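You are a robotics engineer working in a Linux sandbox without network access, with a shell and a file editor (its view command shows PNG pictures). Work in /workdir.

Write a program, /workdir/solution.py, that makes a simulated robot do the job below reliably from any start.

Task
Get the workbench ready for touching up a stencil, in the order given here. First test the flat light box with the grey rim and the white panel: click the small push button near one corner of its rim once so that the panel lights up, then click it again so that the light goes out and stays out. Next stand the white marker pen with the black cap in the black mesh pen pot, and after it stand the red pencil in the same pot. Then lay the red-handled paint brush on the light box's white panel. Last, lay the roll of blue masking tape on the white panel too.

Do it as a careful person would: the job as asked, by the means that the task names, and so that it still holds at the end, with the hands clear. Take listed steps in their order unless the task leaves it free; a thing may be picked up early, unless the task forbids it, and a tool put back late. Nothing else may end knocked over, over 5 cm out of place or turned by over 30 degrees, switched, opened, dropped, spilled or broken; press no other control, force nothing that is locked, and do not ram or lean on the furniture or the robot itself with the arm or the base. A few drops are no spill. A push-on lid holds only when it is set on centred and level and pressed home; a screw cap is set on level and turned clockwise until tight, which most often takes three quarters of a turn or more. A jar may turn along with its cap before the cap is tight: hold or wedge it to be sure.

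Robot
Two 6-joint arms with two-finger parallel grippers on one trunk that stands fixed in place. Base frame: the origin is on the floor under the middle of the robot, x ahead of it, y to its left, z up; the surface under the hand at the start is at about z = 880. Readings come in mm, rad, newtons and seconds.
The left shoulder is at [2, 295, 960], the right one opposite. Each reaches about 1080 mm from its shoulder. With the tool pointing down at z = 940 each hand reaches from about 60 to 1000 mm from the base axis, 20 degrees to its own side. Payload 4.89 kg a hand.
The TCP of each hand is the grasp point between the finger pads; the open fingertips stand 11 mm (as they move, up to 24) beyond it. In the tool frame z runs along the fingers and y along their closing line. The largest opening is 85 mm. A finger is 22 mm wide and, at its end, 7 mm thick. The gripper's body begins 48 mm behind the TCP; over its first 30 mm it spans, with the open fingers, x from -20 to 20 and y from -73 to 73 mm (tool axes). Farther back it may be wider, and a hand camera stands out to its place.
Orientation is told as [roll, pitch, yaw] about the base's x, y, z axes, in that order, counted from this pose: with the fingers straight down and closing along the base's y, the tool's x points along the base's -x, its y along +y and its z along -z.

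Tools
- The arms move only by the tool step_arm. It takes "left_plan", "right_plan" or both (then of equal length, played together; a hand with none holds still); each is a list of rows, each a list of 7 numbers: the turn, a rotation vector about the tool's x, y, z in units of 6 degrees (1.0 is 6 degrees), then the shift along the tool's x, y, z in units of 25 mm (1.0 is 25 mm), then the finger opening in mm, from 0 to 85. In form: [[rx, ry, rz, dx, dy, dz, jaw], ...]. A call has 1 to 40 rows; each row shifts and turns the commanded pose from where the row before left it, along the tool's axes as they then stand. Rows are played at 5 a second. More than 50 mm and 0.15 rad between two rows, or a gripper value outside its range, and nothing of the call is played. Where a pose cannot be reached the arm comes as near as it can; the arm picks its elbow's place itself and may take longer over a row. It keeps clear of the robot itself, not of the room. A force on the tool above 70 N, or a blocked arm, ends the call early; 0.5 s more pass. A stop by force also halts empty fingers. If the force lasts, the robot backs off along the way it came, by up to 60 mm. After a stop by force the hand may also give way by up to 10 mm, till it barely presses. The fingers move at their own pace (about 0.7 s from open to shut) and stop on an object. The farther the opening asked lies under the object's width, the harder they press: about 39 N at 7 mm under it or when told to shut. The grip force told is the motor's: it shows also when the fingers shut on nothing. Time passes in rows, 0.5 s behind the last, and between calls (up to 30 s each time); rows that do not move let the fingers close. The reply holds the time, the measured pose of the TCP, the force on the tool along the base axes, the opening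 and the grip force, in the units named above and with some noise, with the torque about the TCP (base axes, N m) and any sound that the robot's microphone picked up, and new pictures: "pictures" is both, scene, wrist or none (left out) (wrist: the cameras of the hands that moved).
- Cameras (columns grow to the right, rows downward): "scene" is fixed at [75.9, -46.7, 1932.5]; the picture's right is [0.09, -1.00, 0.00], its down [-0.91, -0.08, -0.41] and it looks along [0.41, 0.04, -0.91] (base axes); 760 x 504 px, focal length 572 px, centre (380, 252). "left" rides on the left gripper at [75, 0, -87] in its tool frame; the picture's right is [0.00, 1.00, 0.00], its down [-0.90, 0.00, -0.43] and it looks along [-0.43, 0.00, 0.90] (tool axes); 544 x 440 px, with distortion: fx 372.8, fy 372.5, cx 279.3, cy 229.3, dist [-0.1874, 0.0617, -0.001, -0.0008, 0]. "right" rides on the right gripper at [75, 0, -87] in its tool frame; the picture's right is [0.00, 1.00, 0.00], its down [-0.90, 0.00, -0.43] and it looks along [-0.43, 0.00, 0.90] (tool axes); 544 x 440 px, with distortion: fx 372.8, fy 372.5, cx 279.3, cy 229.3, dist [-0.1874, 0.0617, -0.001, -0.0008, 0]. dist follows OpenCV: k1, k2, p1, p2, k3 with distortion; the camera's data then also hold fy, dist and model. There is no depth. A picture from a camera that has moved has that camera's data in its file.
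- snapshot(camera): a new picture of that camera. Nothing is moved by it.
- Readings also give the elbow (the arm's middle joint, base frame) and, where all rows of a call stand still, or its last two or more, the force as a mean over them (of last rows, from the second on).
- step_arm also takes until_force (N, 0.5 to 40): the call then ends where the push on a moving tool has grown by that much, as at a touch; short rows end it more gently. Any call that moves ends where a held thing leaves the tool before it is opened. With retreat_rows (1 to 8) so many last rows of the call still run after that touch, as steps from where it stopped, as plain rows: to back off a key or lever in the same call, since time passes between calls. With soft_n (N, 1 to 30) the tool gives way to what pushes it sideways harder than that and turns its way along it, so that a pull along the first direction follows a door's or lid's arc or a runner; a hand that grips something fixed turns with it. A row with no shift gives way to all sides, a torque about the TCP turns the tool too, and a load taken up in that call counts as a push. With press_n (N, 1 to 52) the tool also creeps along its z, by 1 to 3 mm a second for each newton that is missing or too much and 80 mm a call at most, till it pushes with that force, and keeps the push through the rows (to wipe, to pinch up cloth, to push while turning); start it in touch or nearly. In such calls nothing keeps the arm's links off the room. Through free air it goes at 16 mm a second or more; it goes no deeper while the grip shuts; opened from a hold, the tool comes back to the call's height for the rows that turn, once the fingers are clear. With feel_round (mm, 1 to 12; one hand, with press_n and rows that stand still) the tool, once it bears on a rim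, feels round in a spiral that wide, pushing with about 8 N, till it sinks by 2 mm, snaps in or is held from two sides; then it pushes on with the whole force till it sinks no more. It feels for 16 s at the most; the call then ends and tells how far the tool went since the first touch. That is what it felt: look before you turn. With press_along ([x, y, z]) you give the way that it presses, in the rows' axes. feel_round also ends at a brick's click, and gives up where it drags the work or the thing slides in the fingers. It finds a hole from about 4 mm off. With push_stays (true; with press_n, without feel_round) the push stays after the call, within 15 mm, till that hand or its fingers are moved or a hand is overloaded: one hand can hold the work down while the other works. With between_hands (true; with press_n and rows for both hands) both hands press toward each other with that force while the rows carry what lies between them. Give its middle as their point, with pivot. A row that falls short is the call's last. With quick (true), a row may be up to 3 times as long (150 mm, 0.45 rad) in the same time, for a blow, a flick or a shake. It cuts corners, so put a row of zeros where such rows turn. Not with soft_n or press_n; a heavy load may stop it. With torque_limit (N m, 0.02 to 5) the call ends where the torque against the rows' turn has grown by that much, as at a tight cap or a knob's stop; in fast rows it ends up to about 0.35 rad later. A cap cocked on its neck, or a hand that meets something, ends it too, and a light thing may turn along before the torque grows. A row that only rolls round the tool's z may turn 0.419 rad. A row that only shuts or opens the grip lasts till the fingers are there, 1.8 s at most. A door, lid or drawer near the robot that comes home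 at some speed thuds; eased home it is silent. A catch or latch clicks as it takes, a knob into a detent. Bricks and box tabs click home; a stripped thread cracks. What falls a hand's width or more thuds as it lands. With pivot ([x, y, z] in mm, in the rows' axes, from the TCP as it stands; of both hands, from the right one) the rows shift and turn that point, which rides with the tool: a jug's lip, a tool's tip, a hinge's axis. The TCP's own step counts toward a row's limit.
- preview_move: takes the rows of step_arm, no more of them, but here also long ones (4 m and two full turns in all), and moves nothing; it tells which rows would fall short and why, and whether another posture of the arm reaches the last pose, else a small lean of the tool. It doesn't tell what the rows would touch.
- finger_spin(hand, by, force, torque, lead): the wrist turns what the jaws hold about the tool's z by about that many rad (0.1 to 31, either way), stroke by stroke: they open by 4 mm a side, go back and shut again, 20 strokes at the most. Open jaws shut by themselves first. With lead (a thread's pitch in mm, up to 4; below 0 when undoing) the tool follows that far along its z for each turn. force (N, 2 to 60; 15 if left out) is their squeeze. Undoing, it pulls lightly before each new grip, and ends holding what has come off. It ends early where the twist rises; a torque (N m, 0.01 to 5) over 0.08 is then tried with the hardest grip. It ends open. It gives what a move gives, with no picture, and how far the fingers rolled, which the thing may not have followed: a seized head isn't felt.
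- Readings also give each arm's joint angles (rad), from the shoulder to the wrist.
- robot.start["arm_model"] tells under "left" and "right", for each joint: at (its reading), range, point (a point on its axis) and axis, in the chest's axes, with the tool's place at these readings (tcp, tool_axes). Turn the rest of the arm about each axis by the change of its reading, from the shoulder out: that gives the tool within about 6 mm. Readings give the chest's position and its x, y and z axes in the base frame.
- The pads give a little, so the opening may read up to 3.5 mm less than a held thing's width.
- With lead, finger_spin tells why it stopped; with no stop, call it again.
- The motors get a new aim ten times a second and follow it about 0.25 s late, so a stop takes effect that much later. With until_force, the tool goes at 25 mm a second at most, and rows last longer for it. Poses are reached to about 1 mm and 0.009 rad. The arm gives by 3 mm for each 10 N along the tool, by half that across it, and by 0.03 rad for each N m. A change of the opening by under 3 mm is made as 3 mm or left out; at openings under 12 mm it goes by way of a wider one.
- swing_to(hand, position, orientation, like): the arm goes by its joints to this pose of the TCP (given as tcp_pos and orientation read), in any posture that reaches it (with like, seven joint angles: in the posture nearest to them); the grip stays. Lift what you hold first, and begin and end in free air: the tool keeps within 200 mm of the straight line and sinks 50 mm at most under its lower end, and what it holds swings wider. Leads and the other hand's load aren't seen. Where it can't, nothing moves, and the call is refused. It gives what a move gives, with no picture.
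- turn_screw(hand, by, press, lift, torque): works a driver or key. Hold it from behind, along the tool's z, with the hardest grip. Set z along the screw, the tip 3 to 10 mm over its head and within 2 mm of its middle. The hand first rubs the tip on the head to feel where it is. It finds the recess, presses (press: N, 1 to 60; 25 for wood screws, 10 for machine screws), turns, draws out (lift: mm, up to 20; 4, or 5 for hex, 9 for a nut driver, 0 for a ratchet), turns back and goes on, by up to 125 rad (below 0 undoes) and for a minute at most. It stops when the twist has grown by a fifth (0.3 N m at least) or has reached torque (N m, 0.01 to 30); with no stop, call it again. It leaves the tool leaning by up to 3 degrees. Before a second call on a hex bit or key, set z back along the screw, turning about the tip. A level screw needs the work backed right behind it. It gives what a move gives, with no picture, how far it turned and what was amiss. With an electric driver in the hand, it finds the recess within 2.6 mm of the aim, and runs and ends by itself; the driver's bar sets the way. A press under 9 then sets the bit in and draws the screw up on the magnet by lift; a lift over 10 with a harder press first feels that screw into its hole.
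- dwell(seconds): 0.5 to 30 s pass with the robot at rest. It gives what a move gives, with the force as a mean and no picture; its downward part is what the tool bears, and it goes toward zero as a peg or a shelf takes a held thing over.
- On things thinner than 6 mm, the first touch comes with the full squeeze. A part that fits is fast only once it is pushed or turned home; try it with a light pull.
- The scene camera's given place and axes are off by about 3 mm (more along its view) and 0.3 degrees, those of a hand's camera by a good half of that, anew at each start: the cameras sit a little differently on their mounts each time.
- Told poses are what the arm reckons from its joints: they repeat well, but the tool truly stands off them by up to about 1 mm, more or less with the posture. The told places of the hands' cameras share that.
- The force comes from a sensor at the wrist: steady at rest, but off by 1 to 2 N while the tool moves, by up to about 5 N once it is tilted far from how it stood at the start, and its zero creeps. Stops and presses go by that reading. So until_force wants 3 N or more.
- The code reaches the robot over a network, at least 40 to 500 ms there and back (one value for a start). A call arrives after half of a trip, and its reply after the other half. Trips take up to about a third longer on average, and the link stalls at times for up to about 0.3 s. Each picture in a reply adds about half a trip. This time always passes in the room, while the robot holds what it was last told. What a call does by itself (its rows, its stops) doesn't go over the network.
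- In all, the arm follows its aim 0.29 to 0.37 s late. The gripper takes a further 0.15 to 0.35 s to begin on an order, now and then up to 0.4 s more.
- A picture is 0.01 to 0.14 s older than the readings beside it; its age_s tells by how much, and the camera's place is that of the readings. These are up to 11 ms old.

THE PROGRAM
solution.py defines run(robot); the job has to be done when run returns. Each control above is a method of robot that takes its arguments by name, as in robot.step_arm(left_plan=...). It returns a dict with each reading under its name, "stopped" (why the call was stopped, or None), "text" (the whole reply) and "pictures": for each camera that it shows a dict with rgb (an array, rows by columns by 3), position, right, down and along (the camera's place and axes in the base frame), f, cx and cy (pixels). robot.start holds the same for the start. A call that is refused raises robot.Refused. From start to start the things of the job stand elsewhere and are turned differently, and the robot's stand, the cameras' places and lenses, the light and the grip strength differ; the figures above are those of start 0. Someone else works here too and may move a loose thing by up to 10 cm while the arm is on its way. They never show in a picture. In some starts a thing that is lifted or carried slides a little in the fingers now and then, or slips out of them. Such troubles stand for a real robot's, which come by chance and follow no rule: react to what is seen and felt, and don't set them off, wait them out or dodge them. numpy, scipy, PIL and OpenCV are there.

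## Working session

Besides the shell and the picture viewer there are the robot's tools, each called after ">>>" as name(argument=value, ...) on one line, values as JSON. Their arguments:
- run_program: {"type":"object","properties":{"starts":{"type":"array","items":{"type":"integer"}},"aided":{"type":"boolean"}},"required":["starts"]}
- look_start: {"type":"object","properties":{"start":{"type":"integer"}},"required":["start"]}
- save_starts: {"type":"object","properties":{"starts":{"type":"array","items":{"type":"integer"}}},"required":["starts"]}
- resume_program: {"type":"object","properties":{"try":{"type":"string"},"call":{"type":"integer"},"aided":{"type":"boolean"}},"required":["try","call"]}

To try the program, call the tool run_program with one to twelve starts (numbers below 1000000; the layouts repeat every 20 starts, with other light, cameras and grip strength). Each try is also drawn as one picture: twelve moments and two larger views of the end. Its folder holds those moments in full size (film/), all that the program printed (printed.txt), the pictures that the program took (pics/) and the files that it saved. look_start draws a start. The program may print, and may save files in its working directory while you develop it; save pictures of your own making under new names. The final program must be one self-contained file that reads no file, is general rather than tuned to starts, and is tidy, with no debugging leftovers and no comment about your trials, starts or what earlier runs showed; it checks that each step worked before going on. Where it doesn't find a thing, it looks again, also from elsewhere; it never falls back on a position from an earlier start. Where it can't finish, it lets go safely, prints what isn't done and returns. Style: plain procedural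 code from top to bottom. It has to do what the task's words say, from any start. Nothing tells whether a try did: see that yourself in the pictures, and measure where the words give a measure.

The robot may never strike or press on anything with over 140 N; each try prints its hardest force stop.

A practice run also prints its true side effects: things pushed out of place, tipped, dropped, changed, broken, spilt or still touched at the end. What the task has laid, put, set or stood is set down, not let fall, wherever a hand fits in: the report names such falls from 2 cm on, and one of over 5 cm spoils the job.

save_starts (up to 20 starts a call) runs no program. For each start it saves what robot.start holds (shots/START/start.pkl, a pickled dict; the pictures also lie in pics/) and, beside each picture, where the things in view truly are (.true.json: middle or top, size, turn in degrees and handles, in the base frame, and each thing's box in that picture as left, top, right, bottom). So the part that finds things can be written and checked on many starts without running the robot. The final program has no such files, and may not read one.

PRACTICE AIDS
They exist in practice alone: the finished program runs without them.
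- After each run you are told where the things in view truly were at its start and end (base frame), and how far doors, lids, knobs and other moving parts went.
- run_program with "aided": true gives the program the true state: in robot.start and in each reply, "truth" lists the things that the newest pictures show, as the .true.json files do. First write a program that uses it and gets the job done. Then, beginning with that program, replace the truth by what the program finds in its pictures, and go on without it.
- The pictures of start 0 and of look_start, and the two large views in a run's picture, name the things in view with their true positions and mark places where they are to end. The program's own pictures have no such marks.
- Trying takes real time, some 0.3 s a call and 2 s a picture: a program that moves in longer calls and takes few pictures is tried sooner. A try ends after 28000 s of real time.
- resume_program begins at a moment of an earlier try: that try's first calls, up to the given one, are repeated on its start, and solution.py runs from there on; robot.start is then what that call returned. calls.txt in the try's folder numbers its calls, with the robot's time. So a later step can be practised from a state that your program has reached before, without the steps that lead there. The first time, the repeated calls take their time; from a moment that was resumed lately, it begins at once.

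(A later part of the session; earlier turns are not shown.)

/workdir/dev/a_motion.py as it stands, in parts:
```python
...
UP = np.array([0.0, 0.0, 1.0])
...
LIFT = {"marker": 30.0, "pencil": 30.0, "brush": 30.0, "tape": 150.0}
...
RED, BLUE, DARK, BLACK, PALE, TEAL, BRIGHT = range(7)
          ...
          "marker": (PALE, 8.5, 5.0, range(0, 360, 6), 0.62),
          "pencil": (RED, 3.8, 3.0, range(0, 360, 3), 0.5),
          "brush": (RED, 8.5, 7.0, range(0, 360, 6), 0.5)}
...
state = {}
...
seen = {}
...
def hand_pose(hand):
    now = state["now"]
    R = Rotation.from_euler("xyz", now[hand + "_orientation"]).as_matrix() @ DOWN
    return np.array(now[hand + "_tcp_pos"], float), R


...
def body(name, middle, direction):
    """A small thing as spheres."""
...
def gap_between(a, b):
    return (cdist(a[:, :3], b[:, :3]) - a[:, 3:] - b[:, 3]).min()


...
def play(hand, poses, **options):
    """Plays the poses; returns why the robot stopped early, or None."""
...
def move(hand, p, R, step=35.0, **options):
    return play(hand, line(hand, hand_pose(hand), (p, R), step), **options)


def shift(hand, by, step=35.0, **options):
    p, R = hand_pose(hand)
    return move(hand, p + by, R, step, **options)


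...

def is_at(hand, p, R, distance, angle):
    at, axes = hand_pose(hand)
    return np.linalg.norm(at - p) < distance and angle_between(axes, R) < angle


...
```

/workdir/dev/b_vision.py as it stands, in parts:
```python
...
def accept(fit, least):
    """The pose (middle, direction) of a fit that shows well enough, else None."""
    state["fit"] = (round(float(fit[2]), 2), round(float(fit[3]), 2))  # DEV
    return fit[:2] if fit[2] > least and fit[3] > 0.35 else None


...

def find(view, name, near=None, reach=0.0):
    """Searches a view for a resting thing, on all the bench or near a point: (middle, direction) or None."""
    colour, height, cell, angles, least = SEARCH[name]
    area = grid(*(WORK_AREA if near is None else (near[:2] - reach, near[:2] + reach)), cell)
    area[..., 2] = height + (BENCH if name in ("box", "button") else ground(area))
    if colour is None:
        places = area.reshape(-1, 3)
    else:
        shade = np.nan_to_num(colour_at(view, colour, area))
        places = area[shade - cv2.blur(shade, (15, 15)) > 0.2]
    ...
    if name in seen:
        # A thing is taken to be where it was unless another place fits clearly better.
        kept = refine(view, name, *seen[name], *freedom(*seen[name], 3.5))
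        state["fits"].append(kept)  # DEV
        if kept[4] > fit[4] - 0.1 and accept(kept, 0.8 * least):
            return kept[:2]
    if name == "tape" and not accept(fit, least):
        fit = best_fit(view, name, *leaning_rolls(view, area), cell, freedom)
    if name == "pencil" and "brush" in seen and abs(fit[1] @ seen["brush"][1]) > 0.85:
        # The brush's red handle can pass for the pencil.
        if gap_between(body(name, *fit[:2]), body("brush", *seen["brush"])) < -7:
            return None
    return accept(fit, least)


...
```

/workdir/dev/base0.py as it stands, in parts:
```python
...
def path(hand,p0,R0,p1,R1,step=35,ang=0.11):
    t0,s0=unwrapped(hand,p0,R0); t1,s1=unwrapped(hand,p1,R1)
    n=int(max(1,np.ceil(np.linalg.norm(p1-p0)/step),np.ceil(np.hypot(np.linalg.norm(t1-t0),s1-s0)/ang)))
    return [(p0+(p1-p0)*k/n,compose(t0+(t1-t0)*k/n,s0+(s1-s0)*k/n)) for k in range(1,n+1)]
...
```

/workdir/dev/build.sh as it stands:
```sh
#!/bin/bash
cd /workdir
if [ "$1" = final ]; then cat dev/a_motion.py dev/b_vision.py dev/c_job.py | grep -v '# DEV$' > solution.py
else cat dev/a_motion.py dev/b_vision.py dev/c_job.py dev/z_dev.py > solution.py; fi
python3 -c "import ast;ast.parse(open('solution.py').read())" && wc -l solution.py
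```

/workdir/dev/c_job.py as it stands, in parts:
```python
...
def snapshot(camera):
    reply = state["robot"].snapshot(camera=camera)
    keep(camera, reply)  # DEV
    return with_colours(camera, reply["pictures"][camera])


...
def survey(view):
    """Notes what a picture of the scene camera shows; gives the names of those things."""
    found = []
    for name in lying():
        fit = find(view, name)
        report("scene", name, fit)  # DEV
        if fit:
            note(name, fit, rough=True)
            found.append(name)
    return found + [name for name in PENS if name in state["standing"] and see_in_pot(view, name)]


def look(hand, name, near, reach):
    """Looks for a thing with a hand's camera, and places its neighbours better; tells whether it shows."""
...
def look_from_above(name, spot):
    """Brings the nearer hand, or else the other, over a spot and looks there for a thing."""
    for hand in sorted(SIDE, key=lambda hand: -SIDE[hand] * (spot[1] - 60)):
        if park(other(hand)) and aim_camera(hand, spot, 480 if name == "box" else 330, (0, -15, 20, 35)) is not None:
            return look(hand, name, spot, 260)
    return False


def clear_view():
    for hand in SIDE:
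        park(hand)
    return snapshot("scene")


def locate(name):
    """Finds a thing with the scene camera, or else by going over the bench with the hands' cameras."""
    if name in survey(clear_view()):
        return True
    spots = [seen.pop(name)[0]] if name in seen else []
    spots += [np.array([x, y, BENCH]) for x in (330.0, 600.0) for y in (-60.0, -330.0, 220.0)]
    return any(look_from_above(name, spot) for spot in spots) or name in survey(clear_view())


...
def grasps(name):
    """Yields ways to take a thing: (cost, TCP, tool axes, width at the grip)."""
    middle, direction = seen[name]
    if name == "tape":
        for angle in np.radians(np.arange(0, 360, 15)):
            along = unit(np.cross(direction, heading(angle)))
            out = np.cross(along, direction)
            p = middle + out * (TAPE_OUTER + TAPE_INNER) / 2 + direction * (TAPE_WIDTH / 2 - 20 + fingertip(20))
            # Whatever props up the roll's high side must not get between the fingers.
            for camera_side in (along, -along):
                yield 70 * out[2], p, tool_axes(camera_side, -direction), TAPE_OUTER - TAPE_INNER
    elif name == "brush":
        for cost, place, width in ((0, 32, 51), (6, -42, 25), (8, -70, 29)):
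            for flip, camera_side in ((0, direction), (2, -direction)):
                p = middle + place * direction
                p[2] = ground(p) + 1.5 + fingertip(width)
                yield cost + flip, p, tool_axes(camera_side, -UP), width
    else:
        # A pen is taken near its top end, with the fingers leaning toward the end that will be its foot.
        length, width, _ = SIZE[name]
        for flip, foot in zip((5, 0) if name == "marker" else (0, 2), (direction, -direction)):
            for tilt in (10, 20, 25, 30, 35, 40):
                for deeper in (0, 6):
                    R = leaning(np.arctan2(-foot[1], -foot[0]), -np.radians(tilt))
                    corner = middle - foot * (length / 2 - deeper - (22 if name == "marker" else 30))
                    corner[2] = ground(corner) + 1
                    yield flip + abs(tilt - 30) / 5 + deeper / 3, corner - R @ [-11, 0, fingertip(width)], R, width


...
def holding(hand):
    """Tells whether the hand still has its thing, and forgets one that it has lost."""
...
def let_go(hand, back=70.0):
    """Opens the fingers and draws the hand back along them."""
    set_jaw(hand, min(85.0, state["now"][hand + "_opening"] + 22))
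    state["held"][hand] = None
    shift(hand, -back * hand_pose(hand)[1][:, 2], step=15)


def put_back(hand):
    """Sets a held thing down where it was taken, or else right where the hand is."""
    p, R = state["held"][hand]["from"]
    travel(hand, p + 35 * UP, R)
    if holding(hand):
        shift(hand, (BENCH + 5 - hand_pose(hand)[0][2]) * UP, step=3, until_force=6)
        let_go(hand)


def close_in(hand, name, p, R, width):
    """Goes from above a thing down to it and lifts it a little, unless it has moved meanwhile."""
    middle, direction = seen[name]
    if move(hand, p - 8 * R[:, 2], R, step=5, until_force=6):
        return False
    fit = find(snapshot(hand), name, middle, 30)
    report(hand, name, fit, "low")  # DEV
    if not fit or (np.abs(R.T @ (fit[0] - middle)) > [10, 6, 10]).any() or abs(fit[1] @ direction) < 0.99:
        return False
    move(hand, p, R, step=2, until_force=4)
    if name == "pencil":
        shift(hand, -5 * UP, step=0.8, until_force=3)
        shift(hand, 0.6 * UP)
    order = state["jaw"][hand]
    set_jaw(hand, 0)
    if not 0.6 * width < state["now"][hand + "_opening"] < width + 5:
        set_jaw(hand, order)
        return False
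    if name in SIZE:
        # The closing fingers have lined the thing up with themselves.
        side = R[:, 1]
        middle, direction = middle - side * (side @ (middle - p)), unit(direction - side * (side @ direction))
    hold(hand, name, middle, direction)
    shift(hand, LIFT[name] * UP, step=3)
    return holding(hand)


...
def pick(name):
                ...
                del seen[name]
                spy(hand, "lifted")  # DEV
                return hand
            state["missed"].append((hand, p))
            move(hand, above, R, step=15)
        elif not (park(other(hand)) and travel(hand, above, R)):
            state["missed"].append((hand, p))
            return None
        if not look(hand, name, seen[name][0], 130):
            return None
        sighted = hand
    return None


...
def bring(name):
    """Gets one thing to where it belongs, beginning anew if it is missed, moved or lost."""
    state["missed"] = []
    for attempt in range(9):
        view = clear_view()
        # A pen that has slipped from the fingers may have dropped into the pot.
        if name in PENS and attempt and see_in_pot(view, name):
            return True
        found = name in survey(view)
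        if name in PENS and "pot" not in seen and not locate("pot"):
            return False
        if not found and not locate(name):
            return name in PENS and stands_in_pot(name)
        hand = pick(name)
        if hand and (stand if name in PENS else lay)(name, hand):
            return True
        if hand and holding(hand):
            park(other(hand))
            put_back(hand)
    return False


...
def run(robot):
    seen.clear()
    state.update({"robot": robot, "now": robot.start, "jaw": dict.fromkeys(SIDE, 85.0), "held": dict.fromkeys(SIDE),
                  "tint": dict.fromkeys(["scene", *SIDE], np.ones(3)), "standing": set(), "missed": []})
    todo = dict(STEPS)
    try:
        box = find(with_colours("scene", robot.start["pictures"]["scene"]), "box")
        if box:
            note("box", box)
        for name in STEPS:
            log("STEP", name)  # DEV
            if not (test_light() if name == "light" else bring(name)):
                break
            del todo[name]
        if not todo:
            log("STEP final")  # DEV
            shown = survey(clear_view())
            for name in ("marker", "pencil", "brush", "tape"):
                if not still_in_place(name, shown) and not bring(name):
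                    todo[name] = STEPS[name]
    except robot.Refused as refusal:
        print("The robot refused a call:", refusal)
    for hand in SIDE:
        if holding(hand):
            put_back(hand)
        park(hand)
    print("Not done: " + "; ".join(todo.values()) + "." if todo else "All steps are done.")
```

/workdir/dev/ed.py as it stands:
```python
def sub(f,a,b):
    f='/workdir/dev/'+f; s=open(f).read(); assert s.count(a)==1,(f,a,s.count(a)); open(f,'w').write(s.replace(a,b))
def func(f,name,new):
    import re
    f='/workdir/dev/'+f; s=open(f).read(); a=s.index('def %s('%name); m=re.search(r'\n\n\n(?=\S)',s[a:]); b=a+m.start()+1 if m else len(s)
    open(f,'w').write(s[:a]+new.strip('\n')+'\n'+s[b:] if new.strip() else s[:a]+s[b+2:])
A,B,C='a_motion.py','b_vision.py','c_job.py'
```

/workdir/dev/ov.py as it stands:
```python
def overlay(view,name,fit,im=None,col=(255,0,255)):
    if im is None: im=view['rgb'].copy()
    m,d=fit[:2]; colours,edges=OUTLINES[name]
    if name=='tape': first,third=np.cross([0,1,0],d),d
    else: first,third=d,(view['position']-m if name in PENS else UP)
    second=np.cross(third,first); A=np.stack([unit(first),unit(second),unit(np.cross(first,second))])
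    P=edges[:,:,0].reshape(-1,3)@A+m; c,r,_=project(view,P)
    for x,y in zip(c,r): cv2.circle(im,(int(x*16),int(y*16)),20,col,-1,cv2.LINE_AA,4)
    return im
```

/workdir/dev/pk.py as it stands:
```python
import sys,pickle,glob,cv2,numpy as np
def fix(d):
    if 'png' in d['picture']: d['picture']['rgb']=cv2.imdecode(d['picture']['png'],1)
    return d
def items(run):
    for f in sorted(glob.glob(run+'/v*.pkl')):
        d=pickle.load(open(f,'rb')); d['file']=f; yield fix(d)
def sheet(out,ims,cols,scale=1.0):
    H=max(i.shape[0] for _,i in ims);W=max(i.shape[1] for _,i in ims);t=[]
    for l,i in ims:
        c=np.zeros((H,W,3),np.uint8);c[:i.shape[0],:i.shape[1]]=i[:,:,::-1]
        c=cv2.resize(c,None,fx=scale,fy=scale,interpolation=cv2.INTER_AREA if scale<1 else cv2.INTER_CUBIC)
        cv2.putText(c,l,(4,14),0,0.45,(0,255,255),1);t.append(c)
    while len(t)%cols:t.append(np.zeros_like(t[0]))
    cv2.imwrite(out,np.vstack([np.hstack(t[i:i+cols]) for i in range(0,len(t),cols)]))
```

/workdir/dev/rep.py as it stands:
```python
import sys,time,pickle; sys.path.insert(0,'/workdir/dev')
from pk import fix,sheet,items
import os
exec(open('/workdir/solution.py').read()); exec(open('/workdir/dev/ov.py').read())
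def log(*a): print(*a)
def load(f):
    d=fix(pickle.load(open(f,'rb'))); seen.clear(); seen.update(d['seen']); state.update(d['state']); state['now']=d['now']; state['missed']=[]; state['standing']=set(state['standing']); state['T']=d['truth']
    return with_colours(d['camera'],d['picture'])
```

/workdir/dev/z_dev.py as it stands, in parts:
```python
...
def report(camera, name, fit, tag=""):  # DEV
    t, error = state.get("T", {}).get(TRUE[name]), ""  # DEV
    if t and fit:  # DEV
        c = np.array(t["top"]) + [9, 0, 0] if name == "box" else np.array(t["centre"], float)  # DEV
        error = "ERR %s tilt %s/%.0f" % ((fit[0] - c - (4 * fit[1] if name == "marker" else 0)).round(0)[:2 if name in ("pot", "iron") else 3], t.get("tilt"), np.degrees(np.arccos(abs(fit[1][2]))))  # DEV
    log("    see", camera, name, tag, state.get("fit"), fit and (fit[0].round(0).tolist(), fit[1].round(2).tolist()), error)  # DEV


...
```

View /workdir/tmp_sheet.png

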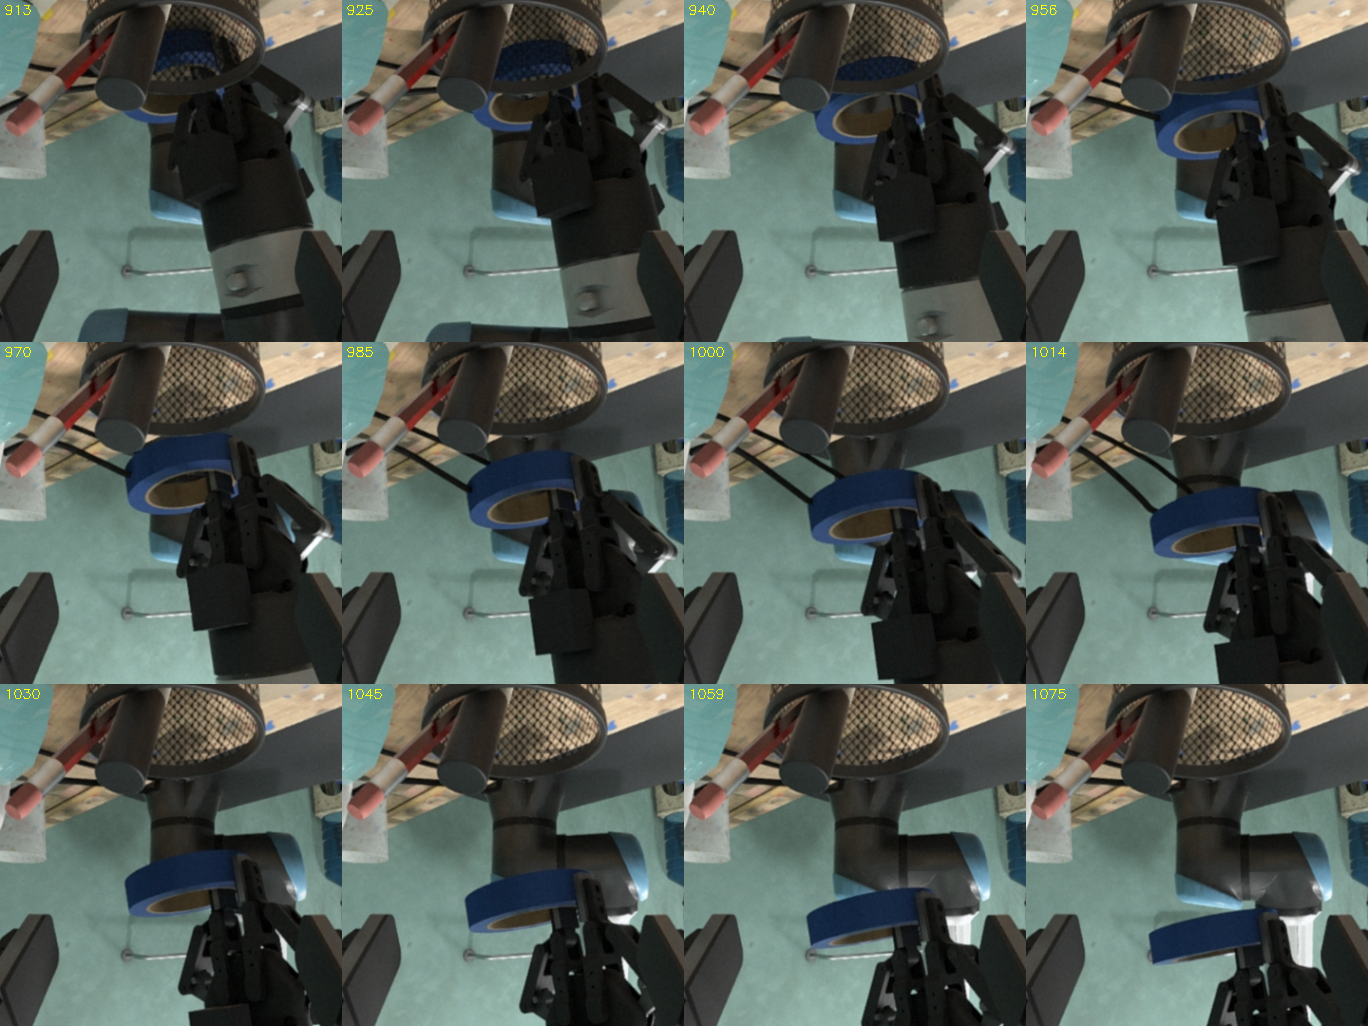

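```bash
cd /workdir && python3 - <<'E'
import sys; sys.path.insert(0,'/workdir/dev')
from ed import *
sub(A, '"pencil": (RED, 3.8, 3.0, range(0, 360, 3), 0.5)', '"pencil": (RED, 3.8, 3.0, range(0, 360, 3), 0.57)')
sub(A, '''def is_at(hand''', '''def force_at_rest(hand):
    play(hand, [hand_pose(hand)] * 4)
    return np.array(state["now"][hand + "_wrist_force"])


def is_at(hand''')
sub(B, '''    if name == "pencil" and "brush" in seen and abs(fit[1] @ seen["brush"][1]) > 0.85:
        # The brush's red handle can pass for the pencil.
        if gap_between(body(name, *fit[:2]), body("brush", *seen["brush"])) < -7:
            return None
    return accept(fit, least)
''', '''    return None if name == "pencil" and is_lookalike(view, fit) else accept(fit, least)
''')
sub(B, '''def find(view, name, near=None, reach=0.0):
''', '''def is_lookalike(view, fit):
    """Tells whether a fit of the pencil may be a smear of paint, seen in part from afar, or the brush's handle."""
    middle, direction, _, share, _ = fit
    if share < 0.7 and np.linalg.norm(middle - view["position"]) > 700:
        return True
    return ("brush" in seen and abs(direction @ seen["brush"][1]) > 0.85
            and gap_between(body("pencil", middle, direction), body("brush", *seen["brush"])) < -7)


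def find(view, name, near=None, reach=0.0):
''')
sub(C, '''        report("scene", name, fit)  # DEV
        if fit:
''', '''        report("scene", name, fit)  # DEV
        if fit and all(np.linalg.norm(fit[0] - place) > 25 for place in state["ruled out"].get(name, ())):
''')
sub(C, '''    return any(look_from_above(name, spot) for spot in spots) or name in survey(clear_view())
''', '''    if any(look_from_above(name, spot) for spot in spots):
        return True
    state["ruled out"].pop(name, None)
    return name in survey(clear_view())
''')
sub(C, '''        if not look(hand, name, seen[name][0], 130):
            return None
''', '''        if not look(hand, name, seen[name][0], 130):
            state["ruled out"].setdefault(name, []).append(seen[name][0])
            return None
''')
sub(C, '''    state["missed"] = []
    for attempt''', '''    state["missed"], state["ruled out"] = [], {}
    for attempt''')
sub(C, '''"standing": set(), "missed": []})''', '''"standing": set(), "missed": [],
                  "ruled out": {}})''')
sub(C, '''def close_in(hand, name, p, R, width):
    """Goes from above a thing down to it and lifts it a little, unless it has moved meanwhile."""
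''', '''def lift_free(hand, unloaded):
    """Lifts the held thing straight up, and higher while something drags at it; sets it down if it stays caught."""
    p, R = hand_pose(hand)
    least = LIFT[state["held"][hand]["name"]]
    for height in least + np.array([0, 0, 20, 40, 60, 60]):
        stopped = move(hand, p + height * UP, R, step=3)
        drag = np.linalg.norm(force_at_rest(hand) - unloaded)
        log("drag", state["held"][hand]["name"], height, round(drag, 1))  # DEV
        if not holding(hand):
            return False
        if not stopped and drag < 3:
            return True
    move(hand, p, R, step=3)
    let_go(hand)
    return False


def close_in(hand, name, p, R, width):
    """Goes from above a thing down to it and lifts it, unless it has moved meanwhile."""
''')
sub(C, '''    fit = find(snapshot(hand), name, middle, 30)
    report(hand, name, fit, "low")''', '''    unloaded = force_at_rest(hand)
    fit = find(snapshot(hand), name, middle, 30)
    report(hand, name, fit, "low")''')
sub(C, '''    shift(hand, LIFT[name] * UP, step=3)
    return holding(hand)
''', '''    return lift_free(hand, unloaded)
''')
E
grep -n "def holding" -A8 dev/c_job.py; sed -i "s/state\['missed'\]=\[\];/state['missed']=[]; state['ruled out']={};/" dev/rep.py
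```

```text
272:def holding(hand):
273-    """Tells whether the hand still has its thing, and forgets one that it has lost."""
274-    if state["held"][hand] and state["now"]["stopped"]:
275-        play(hand, [hand_pose(hand)] * 4)
276-    if state["held"][hand] and state["now"][hand + "_opening"] < 0.3 * state["held"][hand]["width"]:
277-        log("LOST", state["held"][hand]["name"])  # DEV
278-        state["held"][hand] = None
279-    return state["held"][hand] is not None
280-
```

```bash
cd /workdir && python3 - <<'E'
import sys; sys.path.insert(0,'/workdir/dev')
from ed import *
sub(C, '''    unloaded = force_at_rest(hand)
    fit = find(snapshot(hand), name, middle, 30)''', '''    fit = find(snapshot(hand), name, middle, 30)''')
sub(C, '''    middle, direction = seen[name]
    if move(hand, p - 8 * R[:, 2], R, step=5, until_force=6):''', '''    middle, direction = seen[name]
    unloaded = force_at_rest(hand)
    if move(hand, p - 8 * R[:, 2], R, step=5, until_force=6):''')
sub(C, '''    move(hand, p, R, step=3)
    let_go(hand)
    return False
''', '''    put_back(hand)
    return False
''')
E
dev/build.sh
```

```text
1387 solution.py
```

>>> run_program(starts=[100,102,110,111,112,113,114,115], aided=true)

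```text
start 100: the program ran to its end; ended at 297 s after 120 calls; force stops 0; side effects: none; picture: runs/022_start100/film.png
truly, at the start (base frame, mm): light box power button middle [770.0, 55.0, 902.0], slid to -0.0 (shut 0.0, open 2.0); black marker middle [398.0, 5.0, 888.0], turned 90.0 degrees; pen pot middle [408.0, 91.0, 929.0], turned 87.0 degrees; pencil middle [306.0, -275.0, 884.0], turned 6.0 degrees; paint brush middle [273.0, -28.0, 888.0], turned -105.0 degrees; light box top top [621.0, -110.0, 902.0], turned 90.0 degrees; masking tape middle [274.0, 208.0, 906.0], turned 73.0 degrees; iron heat dial middle [540.0, 235.0, 967.0], turned to 0.0 degrees (shut 0.0, open 270.0); iron middle [555.0, 235.0, 964.0], turned 180.0 degrees; ceramic iron rest middle [555.0, 235.0, 884.0], turned 90.0 degrees; marker cap middle [448.0, 5.0, 888.0], turned 90.0 degrees; iron cord middle [570.0, 295.0, 901.0]; light box middle [630.0, -110.0, 891.0], turned 90.0 degrees; mixing cup middle [345.0, 450.0, 928.0], turned 90.0 degrees; heat gun switch middle [609.0, 444.0, 932.0], slid to -0.0 (shut 0.0, open 12.0); spare black shirt panel middle [529.0, -535.0, 880.0], its own corners [[793.0, -736.0, 880.0], [798.0, -338.0, 880.0], [264.0, -363.0, 880.0], [264.0, -700.0, 880.0]], 100% lying open
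truly, at the end (base frame, mm): light box power button middle [770.0, 55.0, 902.0], slid to -0.0 (shut 0.0, open 2.0); black marker middle [424.0, 91.0, 945.0], turned 11.0 degrees; pen pot middle [408.0, 91.0, 929.0], turned 87.0 degrees; pencil middle [425.0, 102.0, 958.0], turned -6.0 degrees; paint brush middle [574.0, -153.0, 910.0], turned -89.0 degrees; light box top top [621.0, -110.0, 902.0], turned 90.0 degrees; masking tape middle [668.0, -12.0, 914.0], turned 75.0 degrees; iron heat dial middle [540.0, 235.0, 967.0], turned to 0.0 degrees (shut 0.0, open 270.0); mixing cup middle [345.0, 450.0, 928.0], turned 90.0 degrees; iron middle [555.0, 235.0, 964.0], turned 180.0 degrees; iron cord middle [561.0, 291.0, 902.0]; marker cap middle [441.0, 88.0, 993.0], turned 11.0 degrees; ceramic iron rest middle [555.0, 235.0, 884.0], turned 90.0 degrees; stirring stick middle [270.0, 450.0, 882.0], turned 90.0 degrees; spare black shirt panel middle [529.0, -535.0, 880.0], its own corners [[793.0, -736.0, 880.0], [798.0, -338.0, 880.0], [264.0, -363.0, 880.0], [264.0, -700.0, 880.0]], 100% lying open; light box middle [630.0, -110.0, 891.0], turned 90.0 degrees
truly, parts that move: light box power button slides from 0 (shut) to 2 (open) mm: -0 at the start, -0 to 1.1 on the way, -0 at the end; iron heat dial turns from 0 (shut) to 270 (open) degrees: 0 at the start, 0 to 0 on the way, 0 at the end; heat gun switch slides from 0 (shut) to 12 (open) mm: -0 at the start, -0 to -0 on the way, -0 at the end
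All steps are done.

start 102: the program ran to its end; ended at 309 s after 119 calls; force stops 0; side effects: none; picture: runs/022_start102/film.png
truly, at the start (base frame, mm): light box power button middle [770.0, 55.0, 902.0], slid to -0.0 (shut 0.0, open 2.0); black marker middle [398.0, 5.0, 888.0], turned 90.0 degrees; pen pot middle [400.0, 90.0, 929.0], turned -21.0 degrees; pencil middle [397.0, -223.0, 884.0], turned 84.0 degrees; paint brush middle [280.0, -37.0, 888.0], turned 98.0 degrees; light box top top [621.0, -110.0, 902.0], turned 90.0 degrees; masking tape middle [277.0, 201.0, 903.0], turned 77.0 degrees; iron heat dial middle [540.0, 235.0, 967.0], turned to 0.0 degrees (shut 0.0, open 270.0); iron middle [555.0, 235.0, 964.0], turned 180.0 degrees; funnel middle [725.0, 210.0, 1492.0], turned -90.0 degrees; marker cap middle [448.0, 5.0, 888.0], turned 90.0 degrees; ceramic iron rest middle [555.0, 235.0, 884.0], turned 90.0 degrees; iron cord middle [569.0, 293.0, 901.0]; light box middle [630.0, -110.0, 891.0], turned 90.0 degrees; iron plug middle [838.0, 210.0, 1060.0], turned -90.0 degrees; mixing cup middle [345.0, 450.0, 928.0], turned 90.0 degrees
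truly, at the end (base frame, mm): light box power button middle [770.0, 55.0, 902.0], slid to -0.0 (shut 0.0, open 2.0); black marker middle [414.0, 83.0, 945.0], turned -4.0 degrees; pen pot middle [400.0, 90.0, 929.0], turned -21.0 degrees; pencil middle [418.0, 98.0, 956.0], turned 167.0 degrees; paint brush middle [574.0, -159.0, 910.0], turned 92.0 degrees; light box top top [621.0, -110.0, 902.0], turned 90.0 degrees; masking tape middle [670.0, -14.0, 914.0], turned 74.0 degrees; iron heat dial middle [540.0, 235.0, 967.0], turned to 0.0 degrees (shut 0.0, open 270.0); mixing cup middle [345.0, 450.0, 928.0], turned 90.0 degrees; iron middle [555.0, 235.0, 964.0], turned 180.0 degrees; iron cord middle [569.0, 285.0, 907.0]; heat gun switch middle [609.0, 444.0, 932.0], slid to -0.0 (shut 0.0, open 12.0); heat gun middle [606.0, 506.0, 911.0], turned 90.0 degrees; ceramic iron rest middle [555.0, 235.0, 884.0], turned 90.0 degrees; marker cap middle [429.0, 76.0, 993.0], turned -4.0 degrees; stirring stick middle [270.0, 450.0, 882.0], turned 90.0 degrees
truly, parts that move: light box power button slides from 0 (shut) to 2 (open) mm: -0 at the start, -0 to 2 on the way, -0 at the end; iron heat dial turns from 0 (shut) to 270 (open) degrees: 0 at the start, 0 to 0 on the way, 0 at the end; heat gun switch slides from 0 (shut) to 12 (open) mm: -0 at the start, -0 to -0 on the way, -0 at the end; kitchen scale tare button slides from 0 (shut) to 2 (open) mm: -0 at the start, -0 to -0 on the way, -0 at the end
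All steps are done.

start 110: the program ran to its end; ended at 306 s after 118 calls; force stops 0; side effects: none; picture: runs/022_start110/film.png
truly, at the start (base frame, mm): light box power button middle [720.0, 5.0, 902.0], slid to -0.0 (shut 0.0, open 2.0); black marker middle [348.0, -45.0, 888.0], turned 90.0 degrees; pen pot middle [233.0, 38.0, 929.0], turned -94.0 degrees; pencil middle [363.0, -240.0, 884.0], turned -104.0 degrees; paint brush middle [226.0, -193.0, 888.0], turned 82.0 degrees; light box top top [571.0, -160.0, 902.0], turned 90.0 degrees; masking tape middle [224.0, 158.0, 906.0], turned 73.0 degrees; iron heat dial middle [490.0, 185.0, 967.0], turned to 0.0 degrees (shut 0.0, open 270.0); iron middle [505.0, 186.0, 964.0], turned 180.0 degrees; ceramic iron rest middle [505.0, 185.0, 884.0], turned 90.0 degrees; iron cord middle [520.0, 246.0, 901.0]; iron plug middle [788.0, 160.0, 1060.0], turned -90.0 degrees; marker cap middle [398.0, -45.0, 888.0], turned 90.0 degrees; heat gun switch middle [558.0, 394.0, 932.0], slid to -0.0 (shut 0.0, open 12.0); light box middle [580.0, -160.0, 891.0], turned 90.0 degrees; heat gun middle [556.0, 457.0, 911.0], turned 90.0 degrees
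truly, at the end (base frame, mm): light box power button middle [720.0, 5.0, 902.0], slid to -0.0 (shut 0.0, open 2.0); black marker middle [249.0, 36.0, 945.0], turned 12.0 degrees; pen pot middle [233.0, 38.0, 929.0], turned -94.0 degrees; pencil middle [247.0, 47.0, 955.0], turned -171.0 degrees; paint brush middle [522.0, -205.0, 910.0], turned 90.0 degrees; light box top top [571.0, -160.0, 902.0], turned 90.0 degrees; masking tape middle [619.0, -62.0, 914.0], turned 97.0 degrees; iron heat dial middle [492.0, 186.0, 967.0], turned to 0.0 degrees (shut 0.0, open 270.0); mixing cup middle [295.0, 400.0, 928.0], turned 90.0 degrees; heat gun middle [556.0, 457.0, 911.0], turned 90.0 degrees; iron cord middle [524.0, 245.0, 901.0]; iron middle [507.0, 186.0, 964.0], turned 179.0 degrees; ceramic iron rest middle [505.0, 185.0, 884.0], turned 90.0 degrees; steel plate for the heat gun middle [552.0, 470.0, 881.0], turned 90.0 degrees; stirring stick middle [220.0, 400.0, 882.0], turned 90.0 degrees; light box middle [580.0, -160.0, 891.0], turned 90.0 degrees
truly, parts that move: light box power button slides from 0 (shut) to 2 (open) mm: -0 at the start, -0 to 1.5 on the way, -0 at the end; iron heat dial turns from 0 (shut) to 270 (open) degrees: 0 at the start, 0 to 0 on the way, 0 at the end; heat gun switch slides from 0 (shut) to 12 (open) mm: -0 at the start, -0 to -0 on the way, -0 at the end
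All steps are done.

start 111: the program ran to its end; ended at 282 s after 116 calls; force stops 0; side effects: none; picture: runs/022_start111/film.png
truly, at the start (base frame, mm): light box power button middle [820.0, 105.0, 902.0], slid to -0.0 (shut 0.0, open 2.0); black marker middle [448.0, 55.0, 888.0], turned 90.0 degrees; pen pot middle [430.0, 160.0, 929.0], turned 90.0 degrees; pencil middle [422.0, -52.0, 884.0], turned -75.0 degrees; paint brush middle [316.0, 2.0, 888.0], turned -102.0 degrees; light box top top [671.0, -60.0, 902.0], turned 90.0 degrees; masking tape middle [324.0, 258.0, 906.0], turned 73.0 degrees; iron heat dial middle [590.0, 285.0, 967.0], turned to 0.0 degrees (shut 0.0, open 270.0); iron middle [605.0, 285.0, 964.0], turned 180.0 degrees; marker cap middle [498.0, 55.0, 888.0], turned 90.0 degrees; ceramic iron rest middle [605.0, 285.0, 884.0], turned 90.0 degrees; iron cord middle [620.0, 345.0, 901.0]; mixing cup middle [395.0, 500.0, 928.0], turned 90.0 degrees
truly, at the end (base frame, mm): light box power button middle [820.0, 105.0, 902.0], slid to -0.0 (shut 0.0, open 2.0); black marker middle [447.0, 163.0, 946.0], turned 22.0 degrees; pen pot middle [430.0, 160.0, 929.0], turned 90.0 degrees; pencil middle [438.0, 173.0, 955.0], turned -121.0 degrees; paint brush middle [624.0, -107.0, 910.0], turned -90.0 degrees; light box top top [671.0, -60.0, 902.0], turned 90.0 degrees; masking tape middle [721.0, 38.0, 914.0], turned 73.0 degrees; marker cap middle [461.0, 167.0, 994.0], turned 22.0 degrees; iron heat dial middle [590.0, 286.0, 967.0], turned to 0.0 degrees (shut 0.0, open 270.0); mixing cup middle [395.0, 500.0, 928.0], turned 90.0 degrees; iron middle [605.0, 286.0, 964.0], turned 179.0 degrees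; iron cord middle [603.0, 330.0, 908.0]; stirring stick middle [320.0, 500.0, 882.0], turned 90.0 degrees; ceramic iron rest middle [605.0, 285.0, 884.0], turned 90.0 degrees; spare black shirt panel middle [579.0, -485.0, 880.0], its own corners [[843.0, -686.0, 880.0], [848.0, -288.0, 880.0], [314.0, -313.0, 880.0], [314.0, -650.0, 880.0]], 100% lying open; heat gun switch middle [659.0, 494.0, 932.0], slid to -0.0 (shut 0.0, open 12.0)
truly, parts that move: light box power button slides from 0 (shut) to 2 (open) mm: -0 at the start, -0 to 2 on the way, -0 at the end; iron heat dial turns from 0 (shut) to 270 (open) degrees: 0 at the start, 0 to 0 on the way, 0 at the end; heat gun switch slides from 0 (shut) to 12 (open) mm: -0 at the start, -0 to -0 on the way, -0 at the end; kitchen scale tare button slides from 0 (shut) to 2 (open) mm: -0 at the start, -0 to -0 on the way, -0 at the end
All steps are done.

start 112: the program ran to its end; ended at 294 s after 124 calls; force stops 0; side effects: none; picture: runs/022_start112/film.png
truly, at the start (base frame, mm): light box power button middle [820.0, 55.0, 902.0], slid to -0.0 (shut 0.0, open 2.0); black marker middle [448.0, 5.0, 888.0], turned 90.0 degrees; pen pot middle [367.0, 81.0, 929.0], turned -176.0 degrees; pencil middle [437.0, -181.0, 884.0], turned -77.0 degrees; paint brush middle [361.0, -145.0, 888.0], turned 90.0 degrees; light box top top [671.0, -110.0, 902.0], turned 90.0 degrees; masking tape middle [324.0, 208.0, 906.0], turned 73.0 degrees; iron heat dial middle [590.0, 235.0, 967.0], turned to 0.0 degrees (shut 0.0, open 270.0); iron middle [605.0, 235.0, 964.0], turned 180.0 degrees; ceramic iron rest middle [605.0, 235.0, 884.0], turned 90.0 degrees; iron cord middle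 [620.0, 295.0, 901.0]; marker cap middle [498.0, 5.0, 888.0], turned 90.0 degrees; light box middle [680.0, -110.0, 891.0], turned 90.0 degrees; heat gun switch middle [659.0, 444.0, 932.0], slid to -0.0 (shut 0.0, open 12.0); iron plug middle [888.0, 210.0, 1060.0], turned -90.0 degrees; mixing cup middle [395.0, 450.0, 928.0], turned 90.0 degrees
truly, at the end (base frame, mm): light box power button middle [820.0, 55.0, 902.0], slid to -0.0 (shut 0.0, open 2.0); black marker middle [382.0, 78.0, 945.0], turned 16.0 degrees; pen pot middle [367.0, 81.0, 929.0], turned -176.0 degrees; pencil middle [352.0, 78.0, 955.0], turned 31.0 degrees; paint brush middle [627.0, -159.0, 910.0], turned 91.0 degrees; light box top top [671.0, -110.0, 902.0], turned 90.0 degrees; masking tape middle [721.0, -13.0, 914.0], turned 76.0 degrees; mixing cup middle [395.0, 450.0, 928.0], turned 90.0 degrees; iron heat dial middle [592.0, 237.0, 967.0], turned to 0.0 degrees (shut 0.0, open 270.0); stirring stick middle [320.0, 450.0, 882.0], turned 90.0 degrees; iron middle [607.0, 237.0, 964.0], turned 179.0 degrees; marker cap middle [399.0, 79.0, 993.0], turned 16.0 degrees; iron cord middle [622.0, 285.0, 910.0]; heat gun middle [656.0, 506.0, 911.0], turned 90.0 degrees; heat gun switch middle [659.0, 444.0, 932.0], slid to -0.0 (shut 0.0, open 12.0); ceramic iron rest middle [605.0, 235.0, 884.0], turned 90.0 degrees
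truly, parts that move: light box power button slides from 0 (shut) to 2 (open) mm: -0 at the start, -0 to 2 on the way, -0 at the end; iron heat dial turns from 0 (shut) to 270 (open) degrees: 0 at the start, 0 to 0 on the way, 0 at the end; heat gun switch slides from 0 (shut) to 12 (open) mm: -0 at the start, -0 to -0 on the way, -0 at the end
All steps are done.

start 113: the program ran to its end; ended at 289 s after 127 calls; force stops 0; side effects: none; picture: runs/022_start113/film.png
truly, at the start (base frame, mm): light box power button middle [820.0, 5.0, 902.0], slid to -0.0 (shut 0.0, open 2.0); black marker middle [448.0, -45.0, 888.0], turned 90.0 degrees; pen pot middle [430.0, 60.0, 929.0], turned 90.0 degrees; pencil middle [398.0, -351.0, 884.0], turned -176.0 degrees; paint brush middle [340.0, -100.0, 888.0], turned 90.0 degrees; light box top top [671.0, -160.0, 902.0], turned 90.0 degrees; masking tape middle [324.0, 158.0, 906.0], turned 73.0 degrees; kitchen scale tare button middle [339.0, 525.0, 899.0], slid to -0.0 (shut 0.0, open 2.0); kitchen scale middle [425.0, 580.0, 889.0], turned -90.0 degrees; mixing cup middle [395.0, 400.0, 928.0], turned 90.0 degrees; stirring stick middle [320.0, 400.0, 882.0], turned 90.0 degrees; heat gun middle [656.0, 456.0, 911.0], turned 90.0 degrees; marker cap middle [498.0, -45.0, 888.0], turned 90.0 degrees; heat gun switch middle [659.0, 394.0, 932.0], slid to -0.0 (shut 0.0, open 12.0)
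truly, at the end (base frame, mm): light box power button middle [820.0, 5.0, 902.0], slid to -0.0 (shut 0.0, open 2.0); black marker middle [445.0, 55.0, 945.0], turned 10.0 degrees; pen pot middle [430.0, 60.0, 929.0], turned 90.0 degrees; pencil middle [444.0, 67.0, 955.0], turned -171.0 degrees; paint brush middle [623.0, -208.0, 910.0], turned 90.0 degrees; light box top top [671.0, -160.0, 902.0], turned 90.0 degrees; masking tape middle [719.0, -66.0, 914.0], turned 74.0 degrees; stirring stick middle [320.0, 400.0, 882.0], turned 90.0 degrees; iron heat dial middle [593.0, 187.0, 967.0], turned to 0.0 degrees (shut 0.0, open 270.0); heat gun middle [656.0, 456.0, 911.0], turned 90.0 degrees; heat gun switch middle [659.0, 394.0, 932.0], slid to -0.0 (shut 0.0, open 12.0); iron middle [608.0, 187.0, 964.0], turned 179.0 degrees; iron cord middle [623.0, 238.0, 906.0]; marker cap middle [461.0, 54.0, 993.0], turned 10.0 degrees; ceramic iron rest middle [605.0, 185.0, 884.0], turned 90.0 degrees; steel plate for the heat gun middle [652.0, 470.0, 881.0], turned 90.0 degrees
truly, parts that move: light box power button slides from 0 (shut) to 2 (open) mm: -0 at the start, -0 to 2 on the way, -0 at the end; kitchen scale tare button slides from 0 (shut) to 2 (open) mm: -0 at the start, -0 to -0 on the way, -0 at the end; heat gun switch slides from 0 (shut) to 12 (open) mm: -0 at the start, -0 to -0 on the way, -0 at the end; iron heat dial turns from 0 (shut) to 270 (open) degrees: 0 at the start, 0 to 0 on the way, 0 at the end
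All steps are done.

start 114: the program ran to its end; ended at 269 s after 116 calls; force stops 0; side effects: none; picture: runs/022_start114/film.png
truly, at the start (base frame, mm): light box power button middle [720.0, 5.0, 902.0], slid to -0.0 (shut 0.0, open 2.0); black marker middle [348.0, -45.0, 888.0], turned 90.0 degrees; pen pot middle [330.0, 60.0, 929.0], turned 90.0 degrees; pencil middle [346.0, -189.0, 884.0], turned 105.0 degrees; paint brush middle [243.0, -216.0, 888.0], turned 110.0 degrees; light box top top [571.0, -160.0, 902.0], turned 90.0 degrees; masking tape middle [227.0, 151.0, 904.0], turned 77.0 degrees; iron heat dial middle [490.0, 185.0, 967.0], turned to 0.0 degrees (shut 0.0, open 270.0); iron middle [505.0, 185.0, 964.0], turned 180.0 degrees; light box middle [580.0, -160.0, 891.0], turned 90.0 degrees; iron cord middle [519.0, 243.0, 901.0]; ceramic iron rest middle [505.0, 185.0, 884.0], turned 90.0 degrees; iron plug middle [788.0, 160.0, 1060.0], turned -90.0 degrees; marker cap middle [398.0, -45.0, 888.0], turned 90.0 degrees; heat gun switch middle [559.0, 394.0, 932.0], slid to -0.0 (shut 0.0, open 12.0); mixing cup middle [295.0, 400.0, 928.0], turned 90.0 degrees
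truly, at the end (base frame, mm): light box power button middle [720.0, 5.0, 902.0], slid to -0.0 (shut 0.0, open 2.0); black marker middle [345.0, 61.0, 945.0], turned 4.0 degrees; pen pot middle [330.0, 60.0, 929.0], turned 90.0 degrees; pencil middle [345.0, 48.0, 956.0], turned 178.0 degrees; paint brush middle [526.0, -209.0, 910.0], turned 90.0 degrees; light box top top [571.0, -160.0, 902.0], turned 90.0 degrees; masking tape middle [619.0, -62.0, 914.0], turned 75.0 degrees; mixing cup middle [295.0, 400.0, 928.0], turned 90.0 degrees; heat gun middle [556.0, 456.0, 911.0], turned 90.0 degrees; iron heat dial middle [496.0, 161.0, 967.0], turned to 0.0 degrees (shut 0.0, open 270.0); iron cord middle [511.0, 234.0, 912.0]; iron middle [511.0, 157.0, 964.0], turned 163.0 degrees; ceramic iron rest middle [504.0, 185.0, 884.0], turned 90.0 degrees; steel plate for the heat gun middle [552.0, 470.0, 881.0], turned 90.0 degrees; marker cap middle [363.0, 61.0, 992.0], turned 4.0 degrees; stirring stick middle [220.0, 400.0, 882.0], turned 90.0 degrees
truly, parts that move: light box power button slides from 0 (shut) to 2 (open) mm: -0 at the start, -0 to 2 on the way, -0 at the end; iron heat dial turns from 0 (shut) to 270 (open) degrees: 0 at the start, 0 to 0 on the way, 0 at the end; heat gun switch slides from 0 (shut) to 12 (open) mm: -0 at the start, -0 to -0 on the way, -0 at the end; kitchen scale tare button slides from 0 (shut) to 2 (open) mm: -0 at the start, -0 to -0 on the way, -0 at the end
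All steps are done.

start 115: the program ran to its end; ended at 297 s after 119 calls; force stops 0; side effects: none; picture: runs/022_start115/film.png
truly, at the start (base frame, mm): light box power button middle [720.0, 105.0, 902.0], slid to -0.0 (shut 0.0, open 2.0); black marker middle [348.0, 55.0, 888.0], turned 90.0 degrees; pen pot middle [334.0, 133.0, 929.0], turned 108.0 degrees; pencil middle [304.0, -219.0, 884.0], turned 162.0 degrees; paint brush middle [240.0, 0.0, 888.0], turned 90.0 degrees; light box top top [571.0, -60.0, 902.0], turned 90.0 degrees; masking tape middle [223.0, 263.0, 906.0], turned 72.0 degrees; iron heat dial middle [490.0, 285.0, 967.0], turned to 0.0 degrees (shut 0.0, open 270.0); funnel middle [675.0, 260.0, 1492.0], turned -90.0 degrees; iron middle [505.0, 285.0, 964.0], turned 180.0 degrees; iron cord middle [521.0, 347.0, 901.0]; light box middle [580.0, -60.0, 891.0], turned 90.0 degrees; ceramic iron rest middle [505.0, 285.0, 884.0], turned 90.0 degrees; iron plug middle [788.0, 260.0, 1060.0], turned -90.0 degrees; heat gun switch middle [559.0, 494.0, 932.0], slid to -0.0 (shut 0.0, open 12.0); marker cap middle [398.0, 55.0, 888.0], turned 90.0 degrees
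truly, at the end (base frame, mm): light box power button middle [720.0, 105.0, 902.0], slid to -0.0 (shut 0.0, open 2.0); black marker middle [349.0, 140.0, 945.0], turned 18.0 degrees; pen pot middle [336.0, 137.0, 929.0], turned 104.0 degrees; pencil middle [360.0, 156.0, 968.0], turned -179.0 degrees; paint brush middle [524.0, -103.0, 910.0], turned 90.0 degrees; light box top top [571.0, -60.0, 902.0], turned 90.0 degrees; masking tape middle [621.0, 40.0, 914.0], turned 75.0 degrees; iron heat dial middle [490.0, 286.0, 967.0], turned to 0.0 degrees (shut 0.0, open 270.0); iron middle [505.0, 286.0, 964.0], turned 180.0 degrees; iron cord middle [523.0, 339.0, 908.0]; marker cap middle [368.0, 144.0, 991.0], turned 18.0 degrees; ceramic iron rest middle [505.0, 285.0, 884.0], turned 90.0 degrees; mixing cup middle [295.0, 500.0, 928.0], turned 90.0 degrees; spare black shirt panel middle [479.0, -485.0, 880.0], its own corners [[743.0, -686.0, 880.0], [748.0, -288.0, 880.0], [214.0, -313.0, 880.0], [214.0, -650.0, 880.0]], 100% lying open; stirring stick middle [220.0, 500.0, 882.0], turned 90.0 degrees; steel plate for the heat gun middle [552.0, 570.0, 881.0], turned 90.0 degrees
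truly, parts that move: light box power button slides from 0 (shut) to 2 (open) mm: -0 at the start, -0 to 1.1 on the way, -0 at the end; iron heat dial turns from 0 (shut) to 270 (open) degrees: 0 at the start, 0 to 0 on the way, 0 at the end; heat gun switch slides from 0 (shut) to 12 (open) mm: -0 at the start, -0 to -0 on the way, -0 at the end
All steps are done.
```

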